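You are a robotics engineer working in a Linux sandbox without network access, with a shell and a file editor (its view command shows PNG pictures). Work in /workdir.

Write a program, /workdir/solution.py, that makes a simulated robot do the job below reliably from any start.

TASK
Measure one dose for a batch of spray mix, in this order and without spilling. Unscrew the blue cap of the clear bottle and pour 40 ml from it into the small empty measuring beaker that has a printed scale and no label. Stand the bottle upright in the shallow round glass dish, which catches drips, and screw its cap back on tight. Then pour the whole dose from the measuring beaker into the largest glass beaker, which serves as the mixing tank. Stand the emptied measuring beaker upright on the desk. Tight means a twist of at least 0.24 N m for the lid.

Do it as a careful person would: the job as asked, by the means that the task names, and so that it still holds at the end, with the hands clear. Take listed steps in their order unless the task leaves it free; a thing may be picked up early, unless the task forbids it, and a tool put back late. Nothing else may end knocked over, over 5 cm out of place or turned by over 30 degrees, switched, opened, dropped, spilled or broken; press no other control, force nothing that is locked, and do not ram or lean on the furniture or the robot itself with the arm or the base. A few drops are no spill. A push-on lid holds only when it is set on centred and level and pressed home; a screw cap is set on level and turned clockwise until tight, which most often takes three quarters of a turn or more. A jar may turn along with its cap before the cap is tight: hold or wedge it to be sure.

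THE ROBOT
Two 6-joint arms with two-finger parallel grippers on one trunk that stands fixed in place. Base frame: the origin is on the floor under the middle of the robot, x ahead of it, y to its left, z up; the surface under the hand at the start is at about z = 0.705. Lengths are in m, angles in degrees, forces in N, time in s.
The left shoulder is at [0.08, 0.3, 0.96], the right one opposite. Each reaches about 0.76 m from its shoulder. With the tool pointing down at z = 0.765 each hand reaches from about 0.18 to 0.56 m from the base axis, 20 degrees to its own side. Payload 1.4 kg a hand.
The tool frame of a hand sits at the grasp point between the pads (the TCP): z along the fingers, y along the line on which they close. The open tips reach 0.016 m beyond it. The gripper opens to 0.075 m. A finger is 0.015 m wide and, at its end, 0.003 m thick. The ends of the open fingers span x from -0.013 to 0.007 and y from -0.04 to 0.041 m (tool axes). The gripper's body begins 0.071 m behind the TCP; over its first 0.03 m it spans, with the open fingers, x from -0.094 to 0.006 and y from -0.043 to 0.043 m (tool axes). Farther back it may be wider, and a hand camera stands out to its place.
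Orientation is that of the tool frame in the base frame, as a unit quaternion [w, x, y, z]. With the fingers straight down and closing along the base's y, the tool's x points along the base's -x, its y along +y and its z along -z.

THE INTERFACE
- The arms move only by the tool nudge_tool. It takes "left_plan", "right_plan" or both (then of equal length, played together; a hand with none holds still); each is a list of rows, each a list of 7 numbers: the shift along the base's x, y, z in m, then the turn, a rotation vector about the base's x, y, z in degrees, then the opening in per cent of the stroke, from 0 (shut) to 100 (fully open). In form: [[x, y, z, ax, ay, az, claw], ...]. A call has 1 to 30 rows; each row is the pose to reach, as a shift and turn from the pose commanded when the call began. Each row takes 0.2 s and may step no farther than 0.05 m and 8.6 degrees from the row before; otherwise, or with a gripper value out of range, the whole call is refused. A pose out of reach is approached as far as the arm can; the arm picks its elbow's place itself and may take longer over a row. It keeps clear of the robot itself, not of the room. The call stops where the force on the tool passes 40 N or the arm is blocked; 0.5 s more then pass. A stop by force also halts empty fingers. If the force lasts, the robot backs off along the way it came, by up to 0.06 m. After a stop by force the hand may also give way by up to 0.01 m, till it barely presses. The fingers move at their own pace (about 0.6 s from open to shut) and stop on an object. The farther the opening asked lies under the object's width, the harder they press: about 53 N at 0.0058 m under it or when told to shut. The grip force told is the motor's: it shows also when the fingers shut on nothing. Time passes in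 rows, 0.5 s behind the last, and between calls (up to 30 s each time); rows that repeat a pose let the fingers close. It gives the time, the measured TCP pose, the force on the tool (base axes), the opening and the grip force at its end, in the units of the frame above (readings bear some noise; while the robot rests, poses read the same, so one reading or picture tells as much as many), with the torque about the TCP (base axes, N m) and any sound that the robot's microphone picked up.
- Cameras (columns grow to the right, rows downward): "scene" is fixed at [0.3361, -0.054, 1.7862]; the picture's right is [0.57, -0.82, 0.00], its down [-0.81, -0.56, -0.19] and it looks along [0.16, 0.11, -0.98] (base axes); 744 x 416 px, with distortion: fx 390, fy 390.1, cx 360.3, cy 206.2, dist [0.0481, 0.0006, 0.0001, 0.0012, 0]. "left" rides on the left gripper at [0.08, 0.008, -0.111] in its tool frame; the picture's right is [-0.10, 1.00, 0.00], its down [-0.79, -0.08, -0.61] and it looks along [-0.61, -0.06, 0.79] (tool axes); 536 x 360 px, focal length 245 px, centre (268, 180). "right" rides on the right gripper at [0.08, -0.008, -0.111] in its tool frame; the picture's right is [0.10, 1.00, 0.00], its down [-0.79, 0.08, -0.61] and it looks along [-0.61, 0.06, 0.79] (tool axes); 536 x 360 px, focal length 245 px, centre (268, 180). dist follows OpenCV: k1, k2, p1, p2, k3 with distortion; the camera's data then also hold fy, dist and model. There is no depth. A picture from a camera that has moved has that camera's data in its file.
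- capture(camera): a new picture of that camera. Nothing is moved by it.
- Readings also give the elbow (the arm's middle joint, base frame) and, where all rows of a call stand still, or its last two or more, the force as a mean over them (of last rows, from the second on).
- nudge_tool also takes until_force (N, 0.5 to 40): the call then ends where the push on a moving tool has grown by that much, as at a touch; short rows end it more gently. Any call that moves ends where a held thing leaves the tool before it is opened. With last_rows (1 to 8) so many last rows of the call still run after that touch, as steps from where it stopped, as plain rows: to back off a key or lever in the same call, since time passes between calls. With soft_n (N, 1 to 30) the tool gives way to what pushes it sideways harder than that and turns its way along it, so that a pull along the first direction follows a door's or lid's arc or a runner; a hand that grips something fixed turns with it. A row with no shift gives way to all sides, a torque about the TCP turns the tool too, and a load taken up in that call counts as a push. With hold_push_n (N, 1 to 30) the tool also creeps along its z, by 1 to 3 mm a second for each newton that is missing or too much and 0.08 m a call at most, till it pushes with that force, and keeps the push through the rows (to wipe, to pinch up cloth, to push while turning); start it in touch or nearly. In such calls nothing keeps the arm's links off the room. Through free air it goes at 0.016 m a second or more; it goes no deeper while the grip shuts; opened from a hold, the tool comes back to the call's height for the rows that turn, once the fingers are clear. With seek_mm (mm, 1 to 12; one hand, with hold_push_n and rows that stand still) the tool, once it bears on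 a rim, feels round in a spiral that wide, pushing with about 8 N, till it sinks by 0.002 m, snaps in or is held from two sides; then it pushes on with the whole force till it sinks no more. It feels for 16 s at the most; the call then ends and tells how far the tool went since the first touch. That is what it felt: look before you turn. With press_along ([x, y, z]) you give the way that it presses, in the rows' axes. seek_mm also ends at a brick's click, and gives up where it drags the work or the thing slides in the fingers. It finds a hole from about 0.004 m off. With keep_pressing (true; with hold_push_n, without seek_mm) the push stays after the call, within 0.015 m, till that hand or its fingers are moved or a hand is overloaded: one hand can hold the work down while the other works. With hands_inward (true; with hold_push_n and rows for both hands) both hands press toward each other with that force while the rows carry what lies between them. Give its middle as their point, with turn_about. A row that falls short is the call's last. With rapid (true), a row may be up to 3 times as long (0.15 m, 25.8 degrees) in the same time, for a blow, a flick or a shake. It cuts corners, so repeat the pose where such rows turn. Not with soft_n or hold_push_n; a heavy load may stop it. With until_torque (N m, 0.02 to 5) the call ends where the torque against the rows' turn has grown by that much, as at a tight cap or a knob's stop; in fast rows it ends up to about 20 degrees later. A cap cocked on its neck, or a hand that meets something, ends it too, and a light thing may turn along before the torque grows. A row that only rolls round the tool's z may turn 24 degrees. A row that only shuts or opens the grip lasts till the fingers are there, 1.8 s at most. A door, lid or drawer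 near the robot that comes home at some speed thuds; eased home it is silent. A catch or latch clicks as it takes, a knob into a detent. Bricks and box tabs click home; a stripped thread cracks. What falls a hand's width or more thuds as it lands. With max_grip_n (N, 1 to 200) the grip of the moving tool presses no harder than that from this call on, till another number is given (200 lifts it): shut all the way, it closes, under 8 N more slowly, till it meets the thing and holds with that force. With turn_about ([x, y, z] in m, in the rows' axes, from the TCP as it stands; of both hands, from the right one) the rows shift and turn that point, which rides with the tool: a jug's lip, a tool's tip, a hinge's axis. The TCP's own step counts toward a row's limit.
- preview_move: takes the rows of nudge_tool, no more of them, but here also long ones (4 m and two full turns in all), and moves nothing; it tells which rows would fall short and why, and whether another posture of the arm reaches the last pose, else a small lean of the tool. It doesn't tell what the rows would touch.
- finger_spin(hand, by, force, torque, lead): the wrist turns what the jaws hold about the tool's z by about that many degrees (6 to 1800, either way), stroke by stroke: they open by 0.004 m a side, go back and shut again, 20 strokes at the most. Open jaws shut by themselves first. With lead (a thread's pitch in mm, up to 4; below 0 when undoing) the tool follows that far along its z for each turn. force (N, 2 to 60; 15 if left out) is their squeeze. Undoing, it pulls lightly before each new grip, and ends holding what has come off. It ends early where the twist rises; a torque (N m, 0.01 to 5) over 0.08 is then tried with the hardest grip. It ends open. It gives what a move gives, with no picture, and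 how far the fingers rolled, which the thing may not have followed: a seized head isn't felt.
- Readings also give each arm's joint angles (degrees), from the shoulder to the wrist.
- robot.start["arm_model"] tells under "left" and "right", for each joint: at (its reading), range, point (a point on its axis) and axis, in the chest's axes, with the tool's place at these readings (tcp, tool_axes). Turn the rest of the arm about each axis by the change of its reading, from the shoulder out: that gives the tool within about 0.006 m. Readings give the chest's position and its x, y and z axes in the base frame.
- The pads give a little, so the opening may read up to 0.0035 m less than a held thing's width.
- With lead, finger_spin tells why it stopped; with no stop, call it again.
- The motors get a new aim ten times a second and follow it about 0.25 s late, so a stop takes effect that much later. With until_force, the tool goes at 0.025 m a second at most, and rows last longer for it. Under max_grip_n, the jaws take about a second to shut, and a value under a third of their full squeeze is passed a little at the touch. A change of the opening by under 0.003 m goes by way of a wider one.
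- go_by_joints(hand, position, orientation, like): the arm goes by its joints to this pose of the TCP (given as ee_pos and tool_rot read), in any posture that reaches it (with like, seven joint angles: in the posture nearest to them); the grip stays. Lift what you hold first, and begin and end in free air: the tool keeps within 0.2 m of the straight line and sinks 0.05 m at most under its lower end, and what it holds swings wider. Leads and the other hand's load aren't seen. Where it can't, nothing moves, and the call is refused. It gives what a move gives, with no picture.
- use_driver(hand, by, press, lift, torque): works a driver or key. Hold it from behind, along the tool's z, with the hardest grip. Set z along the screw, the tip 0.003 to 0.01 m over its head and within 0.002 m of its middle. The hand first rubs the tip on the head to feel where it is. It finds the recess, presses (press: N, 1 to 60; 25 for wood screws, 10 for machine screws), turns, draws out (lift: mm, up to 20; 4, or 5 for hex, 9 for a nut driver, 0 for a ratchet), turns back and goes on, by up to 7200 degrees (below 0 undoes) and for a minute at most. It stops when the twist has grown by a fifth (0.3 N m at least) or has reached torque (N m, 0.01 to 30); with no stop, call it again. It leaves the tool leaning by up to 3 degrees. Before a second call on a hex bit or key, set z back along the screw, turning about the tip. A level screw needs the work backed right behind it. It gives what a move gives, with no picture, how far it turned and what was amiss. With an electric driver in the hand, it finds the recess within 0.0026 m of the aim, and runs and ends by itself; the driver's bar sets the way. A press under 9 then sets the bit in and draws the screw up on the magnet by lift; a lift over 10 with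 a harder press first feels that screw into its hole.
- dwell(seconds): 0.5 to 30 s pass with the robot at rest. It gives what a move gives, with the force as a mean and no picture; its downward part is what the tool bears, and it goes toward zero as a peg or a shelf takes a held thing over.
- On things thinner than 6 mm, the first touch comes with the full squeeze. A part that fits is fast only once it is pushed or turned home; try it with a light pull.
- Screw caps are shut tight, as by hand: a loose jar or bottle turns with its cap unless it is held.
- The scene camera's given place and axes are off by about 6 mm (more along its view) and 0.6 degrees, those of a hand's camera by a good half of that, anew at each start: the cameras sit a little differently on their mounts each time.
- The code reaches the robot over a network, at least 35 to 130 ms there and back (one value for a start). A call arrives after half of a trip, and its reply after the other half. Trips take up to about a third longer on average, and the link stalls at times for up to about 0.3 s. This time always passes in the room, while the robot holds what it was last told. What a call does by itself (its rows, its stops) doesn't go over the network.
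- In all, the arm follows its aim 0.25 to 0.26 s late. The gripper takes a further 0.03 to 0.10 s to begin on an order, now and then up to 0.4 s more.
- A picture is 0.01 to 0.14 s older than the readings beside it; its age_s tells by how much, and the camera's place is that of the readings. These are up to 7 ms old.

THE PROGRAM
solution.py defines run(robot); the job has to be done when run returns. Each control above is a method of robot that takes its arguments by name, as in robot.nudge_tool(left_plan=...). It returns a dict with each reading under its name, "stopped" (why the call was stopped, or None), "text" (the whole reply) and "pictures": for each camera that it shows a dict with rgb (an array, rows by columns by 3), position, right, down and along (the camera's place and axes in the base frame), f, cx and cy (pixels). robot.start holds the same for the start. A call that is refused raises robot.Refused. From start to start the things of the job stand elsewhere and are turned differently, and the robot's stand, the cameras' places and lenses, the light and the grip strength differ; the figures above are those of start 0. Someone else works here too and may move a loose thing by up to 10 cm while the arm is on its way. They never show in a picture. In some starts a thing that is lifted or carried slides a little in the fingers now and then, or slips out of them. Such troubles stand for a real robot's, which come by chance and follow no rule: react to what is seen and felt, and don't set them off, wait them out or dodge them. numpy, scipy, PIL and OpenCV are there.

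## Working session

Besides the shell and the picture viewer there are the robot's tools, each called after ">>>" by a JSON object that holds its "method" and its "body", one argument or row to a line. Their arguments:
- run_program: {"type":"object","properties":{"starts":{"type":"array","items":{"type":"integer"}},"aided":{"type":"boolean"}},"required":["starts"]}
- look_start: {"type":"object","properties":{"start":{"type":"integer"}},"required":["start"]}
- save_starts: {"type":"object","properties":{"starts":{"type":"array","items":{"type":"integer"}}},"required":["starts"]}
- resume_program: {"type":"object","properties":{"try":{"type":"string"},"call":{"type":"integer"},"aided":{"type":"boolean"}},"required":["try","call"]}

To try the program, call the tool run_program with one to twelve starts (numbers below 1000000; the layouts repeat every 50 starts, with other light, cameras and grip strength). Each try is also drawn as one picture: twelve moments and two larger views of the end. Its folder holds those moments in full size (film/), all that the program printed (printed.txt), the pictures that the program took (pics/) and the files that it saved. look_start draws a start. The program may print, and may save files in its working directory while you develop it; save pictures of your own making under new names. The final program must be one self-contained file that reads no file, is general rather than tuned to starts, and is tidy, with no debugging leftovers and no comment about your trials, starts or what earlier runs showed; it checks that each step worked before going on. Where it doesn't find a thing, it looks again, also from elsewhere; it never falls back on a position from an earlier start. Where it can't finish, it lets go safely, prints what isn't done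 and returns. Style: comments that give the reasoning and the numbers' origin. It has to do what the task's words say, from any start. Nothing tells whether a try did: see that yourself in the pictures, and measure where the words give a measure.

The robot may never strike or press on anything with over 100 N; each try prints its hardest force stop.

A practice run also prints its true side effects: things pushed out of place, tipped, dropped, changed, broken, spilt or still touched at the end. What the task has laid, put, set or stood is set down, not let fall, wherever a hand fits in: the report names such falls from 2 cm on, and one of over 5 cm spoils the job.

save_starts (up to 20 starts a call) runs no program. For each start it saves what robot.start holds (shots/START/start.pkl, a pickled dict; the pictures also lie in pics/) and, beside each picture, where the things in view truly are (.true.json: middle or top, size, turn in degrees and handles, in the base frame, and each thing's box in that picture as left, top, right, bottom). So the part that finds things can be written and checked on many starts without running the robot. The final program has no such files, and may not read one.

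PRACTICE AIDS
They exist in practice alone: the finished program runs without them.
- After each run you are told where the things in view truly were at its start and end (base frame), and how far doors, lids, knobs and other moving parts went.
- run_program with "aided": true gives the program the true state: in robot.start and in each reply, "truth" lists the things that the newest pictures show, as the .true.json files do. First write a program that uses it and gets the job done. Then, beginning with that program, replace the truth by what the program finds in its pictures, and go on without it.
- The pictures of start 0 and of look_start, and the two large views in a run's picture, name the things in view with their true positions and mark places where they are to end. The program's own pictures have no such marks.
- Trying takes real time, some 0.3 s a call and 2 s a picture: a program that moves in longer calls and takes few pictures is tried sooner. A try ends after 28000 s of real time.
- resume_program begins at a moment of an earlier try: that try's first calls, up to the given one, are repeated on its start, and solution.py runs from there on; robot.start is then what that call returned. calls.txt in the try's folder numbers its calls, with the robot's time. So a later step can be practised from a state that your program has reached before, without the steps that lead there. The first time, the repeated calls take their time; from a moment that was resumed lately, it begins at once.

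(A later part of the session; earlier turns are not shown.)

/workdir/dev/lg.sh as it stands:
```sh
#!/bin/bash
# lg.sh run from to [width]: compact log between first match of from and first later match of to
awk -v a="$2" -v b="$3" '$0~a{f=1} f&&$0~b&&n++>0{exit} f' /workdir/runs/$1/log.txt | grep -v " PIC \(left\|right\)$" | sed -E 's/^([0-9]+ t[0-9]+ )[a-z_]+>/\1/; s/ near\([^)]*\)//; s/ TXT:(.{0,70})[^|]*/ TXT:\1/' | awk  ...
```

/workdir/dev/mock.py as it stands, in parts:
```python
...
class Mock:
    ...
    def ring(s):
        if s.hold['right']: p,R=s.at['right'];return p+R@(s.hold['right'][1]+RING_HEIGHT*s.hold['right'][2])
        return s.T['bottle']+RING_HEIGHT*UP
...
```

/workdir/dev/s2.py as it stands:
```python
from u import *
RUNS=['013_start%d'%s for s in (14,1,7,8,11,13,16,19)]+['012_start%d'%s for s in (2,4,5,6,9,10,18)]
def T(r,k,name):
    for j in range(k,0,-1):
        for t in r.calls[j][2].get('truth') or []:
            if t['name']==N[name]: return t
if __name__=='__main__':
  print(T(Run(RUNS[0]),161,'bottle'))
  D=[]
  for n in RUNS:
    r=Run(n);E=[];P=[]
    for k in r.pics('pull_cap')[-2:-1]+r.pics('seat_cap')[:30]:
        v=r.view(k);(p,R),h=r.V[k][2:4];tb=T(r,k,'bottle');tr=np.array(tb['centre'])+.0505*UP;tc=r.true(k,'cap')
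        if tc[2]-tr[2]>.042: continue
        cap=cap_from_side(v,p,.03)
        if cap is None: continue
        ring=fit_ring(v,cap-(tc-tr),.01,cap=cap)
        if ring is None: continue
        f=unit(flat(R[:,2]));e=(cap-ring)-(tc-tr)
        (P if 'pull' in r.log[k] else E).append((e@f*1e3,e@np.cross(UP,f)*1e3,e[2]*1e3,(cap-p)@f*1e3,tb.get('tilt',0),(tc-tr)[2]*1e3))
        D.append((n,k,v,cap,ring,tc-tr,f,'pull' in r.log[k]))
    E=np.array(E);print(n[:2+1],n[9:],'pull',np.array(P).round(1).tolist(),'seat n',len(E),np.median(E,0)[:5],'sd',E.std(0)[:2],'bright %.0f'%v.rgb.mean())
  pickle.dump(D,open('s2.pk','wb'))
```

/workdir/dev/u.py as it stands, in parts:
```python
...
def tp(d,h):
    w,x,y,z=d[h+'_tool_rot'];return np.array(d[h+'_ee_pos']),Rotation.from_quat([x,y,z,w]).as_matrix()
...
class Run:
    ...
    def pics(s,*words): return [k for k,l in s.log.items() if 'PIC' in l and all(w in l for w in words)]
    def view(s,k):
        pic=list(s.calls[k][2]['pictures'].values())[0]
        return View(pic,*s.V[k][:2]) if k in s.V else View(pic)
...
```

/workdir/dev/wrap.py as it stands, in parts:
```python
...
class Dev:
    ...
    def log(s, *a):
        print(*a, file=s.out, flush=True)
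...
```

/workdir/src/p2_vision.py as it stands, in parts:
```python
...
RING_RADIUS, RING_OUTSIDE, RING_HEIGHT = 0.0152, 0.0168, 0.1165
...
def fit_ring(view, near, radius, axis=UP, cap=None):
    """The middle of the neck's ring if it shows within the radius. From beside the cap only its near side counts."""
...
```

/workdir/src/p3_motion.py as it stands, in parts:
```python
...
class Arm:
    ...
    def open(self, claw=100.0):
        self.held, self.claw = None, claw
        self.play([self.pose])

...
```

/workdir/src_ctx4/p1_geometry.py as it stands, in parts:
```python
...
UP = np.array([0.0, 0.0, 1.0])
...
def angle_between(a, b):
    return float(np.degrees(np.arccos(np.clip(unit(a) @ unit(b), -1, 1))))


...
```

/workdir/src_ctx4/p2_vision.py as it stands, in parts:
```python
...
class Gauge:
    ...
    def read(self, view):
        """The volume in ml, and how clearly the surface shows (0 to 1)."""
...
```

```bash
cd /workdir/dev; cat > ds.py <<'E'
from u import *
import sys,re
for n in sys.argv[1:]:
    r=Run(n);L=open('/workdir/runs/%s/log.txt'%n).read().split('\n')
    seq=[];tilt=None;last=0
    for l in L:
        m=re.match(r'    tip_to ([\d.]+)',l)
        if m: t=float(m[1]);tilt=t if t>last else tilt;last=t
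        m=re.match(r'    volume (\S+) calm (\S+)',l)
        if m and tilt and last>30: seq.append('%.1f:%s'%(tilt,m[1] if m[1]!='None' else '-'))
    ks=r.pics('check_bottle','PIC right');o=[]
    for k in ks:
        if not any(w in r.log[k] for w in ('pour_dose','stand_in_dish')): continue
        v=r.view(k);(p,R),h=r.V[k][2:4];near=p+R@(h[1]+RING_HEIGHT*h[2]);ring=fit_ring(v,near,.025,R@h[2])
        if isinstance(ring,tuple): ring=ring[0]
        o.append(None if ring is None else ((ring-near)@R*1000).round().astype(int).tolist())
    print(n[:3],n[9:],'slide',o,' '.join(seq[1:]))
E
python ds.py 013_start{1,7,8,11,13,14,16,19} 012_start{2,4,5,6,9,10,18} 2>&1 | cut -c1-330
```

```text
013 1 slide [[-4, 0, -5], [0, 0, 0], [0, 0, 0]] 78.0:- 80.0:- 82.0:- 84.0:- 86.0:- 88.0:13.9 89.8:25.4 91.0:35.9 91.0:38.0 91.2:41.2
013 7 slide [[-1, 0, 0], [0, 0, 0]] 78.0:- 80.0:- 82.0:- 84.0:- 86.0:- 88.0:- 90.0:15.4 91.7:26.8 92.8:37.4 92.6:38.0 93.0:40.3
013 8 slide [[0, 0, 1], [0, 0, 0]] 78.0:- 80.0:- 82.0:- 84.0:- 86.0:- 88.0:12.9 89.8:26.2 90.9:36.1 90.9:39.9
013 11 slide [[0, 0, 2], [0, 0, 0]] 78.0:- 80.0:- 82.0:- 84.0:- 86.0:- 88.0:- 90.0:16.9 91.7:29.2 92.5:37.8 92.2:39.3
013 13 slide [[-1, 0, 0], [-1, 0, -1]] 78.0:- 80.0:- 82.0:- 84.0:- 86.0:16.5 87.7:27.2 88.8:36.2 88.8:39.4
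013 14 slide [[-2, 0, -1], [0, 0, 0]] 78.0:- 80.0:- 82.0:- 84.0:- 86.0:- 88.0:- 90.0:17.2 91.7:29.9 92.4:37.3 92.3:41.8
013 16 slide [[-1, -1, 1], [-1, 0, -2]] 78.0:- 80.0:- 82.0:- 84.0:- 86.0:- 88.0:17.3 89.7:19.9 91.7:29.1 92.6:36.9 92.5:39.6
013 19 slide [[0, 0, 0], [0, 0, 0]] 78.0:- 80.0:- 82.0:- 84.0:- 86.0:- 88.0:- 90.0:12.7 91.8:22.9 93.4:33.7 93.7:39.8
012 2 slide [[-7, 1, 2], [-5, 0, -2], [0, 0, 0]] 78.0:- 80.0:- 82.0:- 84.0:- 86.0:- 88.0:- 90.0:- 92.0:- 94.0:13.0 95.8:24.3 97.2:35.5 97.2:40.5
012 4 slide [[-1, 0, 0], [0, 0, 0], [0, 0, 0]] 78.0:- 80.0:- 82.0:- 84.0:- 86.0:- 88.0:9.2 89.9:17.4 91.9:29.6 92.6:38.3 92.3:39.3
012 5 slide [[0, 0, 2], [0, 0, 0], [0, 0, 0]] 78.0:- 80.0:- 82.0:- 84.0:- 86.0:- 88.0:- 90.0:15.8 91.7:28.0 92.7:37.4 92.5:37.9 92.9:40.6
012 6 slide [[-1, 0, 1], [0, 0, 0]] 78.0:- 80.0:- 82.0:- 84.0:- 86.0:- 88.0:- 90.0:- 92.0:14.7 93.7:27.2 94.8:37.5 94.5:38.8 94.6:40.9
012 9 slide [[0, 0, 2], [0, 0, 0]] 78.0:- 80.0:- 82.0:- 84.0:- 86.0:- 88.0:- 90.0:8.1 92.0:18.5 93.8:32.4 94.2:39.2
012 10 slide [[0, 1, 1], [0, 0, 0]] 78.0:- 80.0:- 82.0:- 84.0:- 86.0:- 88.0:- 90.0:11.0 91.8:19.6 93.8:32.5 94.1:38.0 94.0:40.1
012 18 slide [[-4, 0, -5], [0, 0, 0]] 78.0:- 80.0:- 82.0:- 84.0:- 86.0:- 88.0:12.7 89.8:22.9 91.4:35.4 91.4:39.6
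```

```bash
cd /workdir/dev; cat > ds2.py <<'E'
from u import *
from s2 import T
import sys,re
for n in sys.argv[1:]:
    r=Run(n);L=open('/workdir/runs/%s/log.txt'%n).read().split('\n');o=[];k=None
    for l in L:
        m=re.match(r'    tip_to ([\d.]+) read ([\d.]+)',l)
        if m: t,rd=float(m[1]),float(m[2])
        if l[:1].isdigit(): k=int(l.split()[0]);w='watch PIC' in l
        m=re.match(r'    fit_ring near(\S+) -> (\S+)',l)
        if m and w and t>69 and m[2]!='None':
            v=r.view(k);near=np.array(eval(m[2]))/1e3;R=tp(r.calls[k-1][2],'right')[1]
            kk=r.pics('pour_dose>check_bottle')[-1];(p0,R0),h=r.V[kk][2:4];ax=R@tp(r.calls[kk-1][2],'right')[1].T@R0@h[2]
            if fit_ring(v,near,.01,ax) is not None: o.append((angle_between(fit_ring.axis,UP)-t,T(r,k,'bottle')['tilt']-t,rd-t))
    o=np.array(o);print(n[:3],n[9:],'seen-cmd',o[:,0],'true-cmd',o[:,1].round().astype(int))
E
python ds2.py 013_start{1,7,8,14,16} 012_start{2,4,18} 2>&1 | cut -c1-230; cd ..; dev/lg.sh 013_start16 "pour_dose" "check_bottle" 260 | head -12
```

```text
013 1 seen-cmd [4.9 6.3 6.4 6.6 6.7 6.6 7.1 6.9 7.2 7.  6.8] true-cmd [0 1 1 1 1 1 1 1 1 1 1]
013 7 seen-cmd [-3.6 -2.1 -2.5 -1.8 -1.8 -1.1 -0.3 -0.7 -0.1 -0.1 -0.1 -0.3] true-cmd [-1 -1  0  0 -1 -1 -1 -1 -1 -1 -1 -1]
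013 8 seen-cmd [-2.4 -1.5 -1.5 -1.7 -1.8 -1.8 -1.4 -1.6 -1.7 -1.4] true-cmd [1 2 2 2 2 2 2 2 2 2]
013 14 seen-cmd [ 0.3  1.4  1.5  0.8  0.1 -0.6 -1.4  0.   1.9  0.4  1.5] true-cmd [-1  0  0  0  0  0  0  0 -1  0  0]
013 16 seen-cmd [4.2 5.2 5.3 5.6 4.5 4.7 4.3 2.8 2.2 2.3 2.3] true-cmd [ 1  2  2  2  2  2  2 -1 -1 -1  0]
012 2 seen-cmd [-3.5 -2.  -2.  -2.1 -1.7 -2.3 -4.5 -4.7 -4.9 -4.8 -4.5 -4.2 -3.5] true-cmd [-4 -2 -2 -2 -2 -2 -5 -5 -5 -5 -5 -4 -4]
012 4 seen-cmd [-0.3  0.9  1.1  1.6  1.7  1.8  1.6  1.5  1.5  1.4  2.6] true-cmd [-1  0  0  0  0  0  0  0  0 -1  0]
012 18 seen-cmd [3.  4.4 4.4 4.6 4.4 4.  3.8 3.2 3.2 3.6] true-cmd [0 1 1 1 1 1 1 0 1 1]

66 t74 approach>travel L6 d(159,125,-67) r(16,14,3) c0 ->(546,91,837) F(-9,3,-0) M(4,-10,7) o32.4  |L(545,95,837) t19 y70
67 t75 approach>wait L3 d(0,0,0) r(0,0,0) c0 ->(547,91,837) F(-6,3,-1) M(1,-5,7) o32.4  {find beaker r0.03 -> 0.60 (498.8,29.0,714.2) axis(-0,2)}
69 t77 lift>settle R4 d(0,0,35) r(0,0,0) c0 ->(403,-52,800) F(0,0,-5) M(18,-2,-9) o64.0  |B(409,-57,794) t1 y128
70 t78 lift>settle R1 d(2,2,11) r(1,0,-1) c0 ->(401,-51,806) F(6,-0,-7) M(-6,0,4) o64.0  |B(409,-57,800) t1 y128 {recover TROUBLE the right hand has no clear way}
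71 t79 approach>travel L2 d(5,7,-6) r(0,1,-15) c0 ->(552,98,832) F(-0,-1,-0) M(2,-7,5) o32.3  |L(551,100,831) t20 y54
72 t80 approach>wait L3 d(0,0,0) r(0,0,0) c0 ->(552,97,831) F(-4,1,-0) M(-1,-2,5) o32.3  {find beaker r0.03 -> 0.62 (501.1,29.9,713.4) axis(-1,2)}
74 t83 travel R9 d(143,21,7) r(1,-1,-28) c0 ->(545,-33,820) F(-8,-1,-0) M(4,-8,4) o64.0  |B(551,-40,809) t1 y98 {fit_ring -> (544.6,-36.3,867.1)}
76 t85 meter>aim>tip_to R7 d(1,2,-1) r(-30,-19,-0) c0 ->(541,-32,805) F(4,1,-5) M(11,0,-2) o64.0  |B(545,-42,795) t35 y98 {tip_to 35.0 read 34.04}
77 t86 meter>aim>settle R1 d(3,1,14) r(-0,-1,-1) c0 ->(544,-31,818) F(0,1,-5) M(8,-10,5) o64.0  |B(548,-42,808) t36 y97
78 t88 meter>aim>tip_to R5 d(-4,7,-12) r(-19,-12,0) c0 ->(537,-25,805) F(5,2,-3) M(9,15,-4) o64.0  |B(540,-38,796) t59 y90 {tip_to 58.0 read 57.65} {fit_ring -> (515.8,-1.6,826.7)} {watch rim(498.1,42.9,792.0)}
80 t89 meter>aim>tip_to R2 d(1,11,-2) r(-7,-4,-0) c0 ->(536,-14,805) F(2,0,-4) M(6,8,0) o64.0  |B(539,-27,797) t67 y84 {tip_to 66.0 read 65.72} {fit_ring -> (512.3,11.7,821.6)} {watch rim(498.4,42.9,791.8)}
```

```bash
cd /workdir && ls && wc src/*.py && cat src/p1_geometry.py
```

```text
dev
pics
runs
shots
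solution.py
src
src_bak7
src_ctx4
start0
tab.py
  181   999  7262 src/p1_geometry.py
  524  3852 29210 src/p2_vision.py
  296  1826 13999 src/p3_motion.py
   92   626  4736 src/p3b_dose.py
  782  4705 41554 src/p4_job.py
 1875 12008 96761 total
"""Measure 40 ml from the bottle into the measuring beaker, recap the bottle in the dish, tip the dose into the tank.

The right hand holds the bottle throughout. The left hand unscrews the cap, keeps it while its camera
watches the pour, screws it on again and then empties the measuring beaker. The cap needs both hands and
the dish usually lies beyond the left one, so the bottle is slid over in its dish for capping and slid back.

The pose readings are off by millimetres and degrees, but a hand's camera is fixed to its fingers, so every
fine step is aimed by that hand's own camera from close by. Lengths are in m and angles in degrees.
"""
import itertools

import cv2
import numpy as np
from scipy.ndimage import map_coordinates
from scipy.optimize import least_squares, minimize
from scipy.spatial.transform import Rotation

# ---------------------------------------------------------------------------------------------- geometry

DESK = 0.705
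UP = np.array([0.0, 0.0, 1.0])
SIDE = {"left": -1.0, "right": 1.0}


def unit(v):
    return v / (np.linalg.norm(v) + 1e-12)


def flat(v):
    return np.array([v[0], v[1], 0.0])


def on_desk(p):
    return np.array([p[0], p[1], DESK])


def apart(a, b):
    """Distance seen from above."""
    return float(np.hypot(a[0] - b[0], a[1] - b[1]))


def toward(azimuth):
    return np.array([np.cos(np.radians(azimuth)), np.sin(np.radians(azimuth)), 0.0])


def azimuth_of(v):
    return float(np.degrees(np.arctan2(v[1], v[0])))


def from_rotvec(v):
    return cv2.Rodrigues(np.radians(np.asarray(v, float)))[0]


def rotvec(R):
    return np.degrees(Rotation.from_matrix(R).as_rotvec())


def turn(axis, angle):
    return from_rotvec(np.asarray(axis, float) * angle)


def angle_between(a, b):
    return float(np.degrees(np.arccos(np.clip(unit(a) @ unit(b), -1, 1))))


def swing(a, b):
    """The smallest rotation that takes direction a to direction b."""
    return turn(unit(np.cross(a, b)), angle_between(a, b))


def circle(centre, axis, radius, count=48):
    a = unit(np.cross(axis, [0.3, 0.9, 0.1]))
    t = np.linspace(0, 2 * np.pi, count, endpoint=False)[:, None]
    return centre + radius * (np.cos(t) * a + np.sin(t) * np.cross(axis, a))


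# ------------------------------------------------------------------------------------------ arm and room

# Link lengths and joint ranges are those of robot.start["arm_model"], which is the same for every stand.
LEVEL_TOOL = np.array([[0.0, 0.0, 1.0], [0.0, 1.0, 0.0], [-1.0, 0.0, 0.0]])
UPPER_ARM, FOREARM, WRIST = 0.264, np.hypot(0.245, 0.06), 0.074
FOREARM_BEND = np.degrees(np.arctan2(0.06, 0.245))
WRIST_TO_TCP = np.array([0.044, 0.0, 0.1663])
# The elbow is straight at 14 degrees; its lower limit here leaves some reach for making up for sag.
JOINT_LOW = np.array([-148.0, -88.0, 20.0, -88.0, 2.0, -118.0])
JOINT_HIGH = np.array([173.0, 118.0, 175.0, 88.0, 178.0, 118.0])
STROKE = 0.075


def arm_base(hand):
    return np.array([0.06, -0.3 * SIDE[hand], 0.96])


def bearing(hand, p):
    return azimuth_of(p - arm_base(hand))


def tool_frame(heading, lean, camera_up=False):
    """The fingers point along the heading, lean from straight down and close horizontally."""
    R = turn(UP, heading) @ turn([0, 1, 0], 90 - lean) @ LEVEL_TOOL
    return R @ np.diag([-1.0, -1.0, 1.0]) if camera_up else R


def joints_for(hand, p, R):
    """The six joint angles for a tool pose, or None beyond the arm's length."""
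    side = SIDE[hand]
    wrist = p - R @ WRIST_TO_TCP - arm_base(hand)
    yaw = azimuth_of(wrist)
    M = turn(UP, -yaw) @ R @ LEVEL_TOOL.T
    pitch = (np.degrees(np.arctan2(-M[2, 0], M[0, 0])) + 135) % 360 - 45
    out = np.hypot(wrist[0], wrist[1]) - 0.02 - WRIST * np.sin(np.radians(pitch))
    up = wrist[2] - WRIST * np.cos(np.radians(pitch))
    cosine = (out ** 2 + up ** 2 - UPPER_ARM ** 2 - FOREARM ** 2) / (2 * UPPER_ARM * FOREARM)
    if abs(cosine) > 1:
        return None
    bend = np.arccos(cosine)
    shoulder = np.degrees(np.arctan2(out, up) - np.arctan2(FOREARM * np.sin(bend), UPPER_ARM + FOREARM * cosine))
    elbow = np.degrees(bend) + FOREARM_BEND
    sway, roll = np.degrees([np.arcsin(np.clip(M[1, 0], -1, 1)), np.arctan2(-M[1, 2], M[1, 1])])
    return np.array([side * yaw, shoulder, elbow, pitch - shoulder - elbow, 90 - side * sway, side * roll])


def arm_points(hand, q):
    """The elbow, the forearm's crook and the two wrist joints."""
    outward = toward(SIDE[hand] * q[0])
    angles = np.radians([q[1], q[1] + q[2] - 90, q[1] + q[2], q[1] + q[2] + q[3]])[:, None]
    links = np.array([[UPPER_ARM], [0.06], [0.245], [WRIST]]) * (np.sin(angles) * outward + np.cos(angles) * UP)
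    return arm_base(hand) + 0.02 * outward + np.cumsum(links, 0)


def pose_for(hand, q):
    side = SIDE[hand]
    R = (turn(UP, side * q[0]) @ turn([0, 1, 0], q[1] + q[2] + q[3] - 90) @ turn(UP, side * (90 - q[4]))
         @ turn([1, 0, 0], side * q[5]) @ LEVEL_TOOL)
    return arm_points(hand, q)[3] + R @ WRIST_TO_TCP, R


# The gripper as balls (x, y, z, radius in the tool frame), after the given spans of fingers, body and camera.
FINGER_BALLS = np.array([(-0.003, 0.002, 0.010, 0.007), (-0.008, 0.004, -0.010, 0.010), (-0.005, 0.009, -0.030, 0.011),
                         (-0.025, 0.007, -0.030, 0.010), (-0.008, 0.016, -0.055, 0.014), (-0.040, 0.014, -0.055, 0.014)])
BODY_BALLS = np.array([(x, y, -0.083, 0.012) for x in (-0.006, -0.03, -0.058, -0.082) for y in (-0.031, -0.01, 0.01, 0.031)]
                      + [(-0.044, 0, z, 0.034) for z in (-0.11, -0.138, -0.166)])
CAMERA_BALLS = np.array([(0.086, 0.008, -0.119, 0.021), (0.055, 0.008, -0.125, 0.01), (0.03, 0.008, -0.13, 0.01)])
LINK_RADIUS = 0.047


def placed(balls, p, R):
    return np.c_[p + balls[:, :3] @ R.T, balls[:, 3]]


def arm_balls(hand, q, p, R, opening):
    finger = FINGER_BALLS + [0, opening / 2, 0, 0]
    gripper = np.vstack([finger, finger * [1, -1, 1, 1], BODY_BALLS, CAMERA_BALLS * [1, -SIDE[hand], 1, 1]])
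    elbow, crook, first, second = arm_points(hand, q)
    links = np.vstack([elbow, crook + np.linspace(0, 1, 7)[:, None] * (first - crook), (first + second) / 2])
    return np.vstack([placed(gripper, p, R), np.c_[links, np.full(len(links), LINK_RADIUS)]])


def gap_to_balls(a, b):
    return float((np.linalg.norm(a[:, None, :3] - b[:, :3], axis=2) - a[:, None, 3] - b[:, 3]).min())


def gap_to_posts(balls, posts):
    """Posts are upright cylinders on the desk: rows of x, y, radius and the height of the top."""
    side = np.linalg.norm(balls[:, None, :2] - posts[:, :2], axis=2) - posts[:, 2]
    over = balls[:, None, 2] - posts[:, 3]
    distance = np.where((side > 0) & (over > 0), np.hypot(side, over), np.maximum(side, over))
    return float((distance - balls[:, None, 3]).min())


def roomiest(options, room, enough=0.03, least=0.004):
    """Of (dislike, option) pairs the one whose room, counted up to enough, most exceeds its dislike (both in m)."""
    best, best_value = None, -np.inf
    for dislike, option in sorted(options, key=lambda pair: pair[0]):
        if enough - dislike <= best_value:
            break
        gap = min(room(option), enough)
        if gap >= least and gap - dislike > best_value:
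            best, best_value = option, gap - dislike
    return best
```

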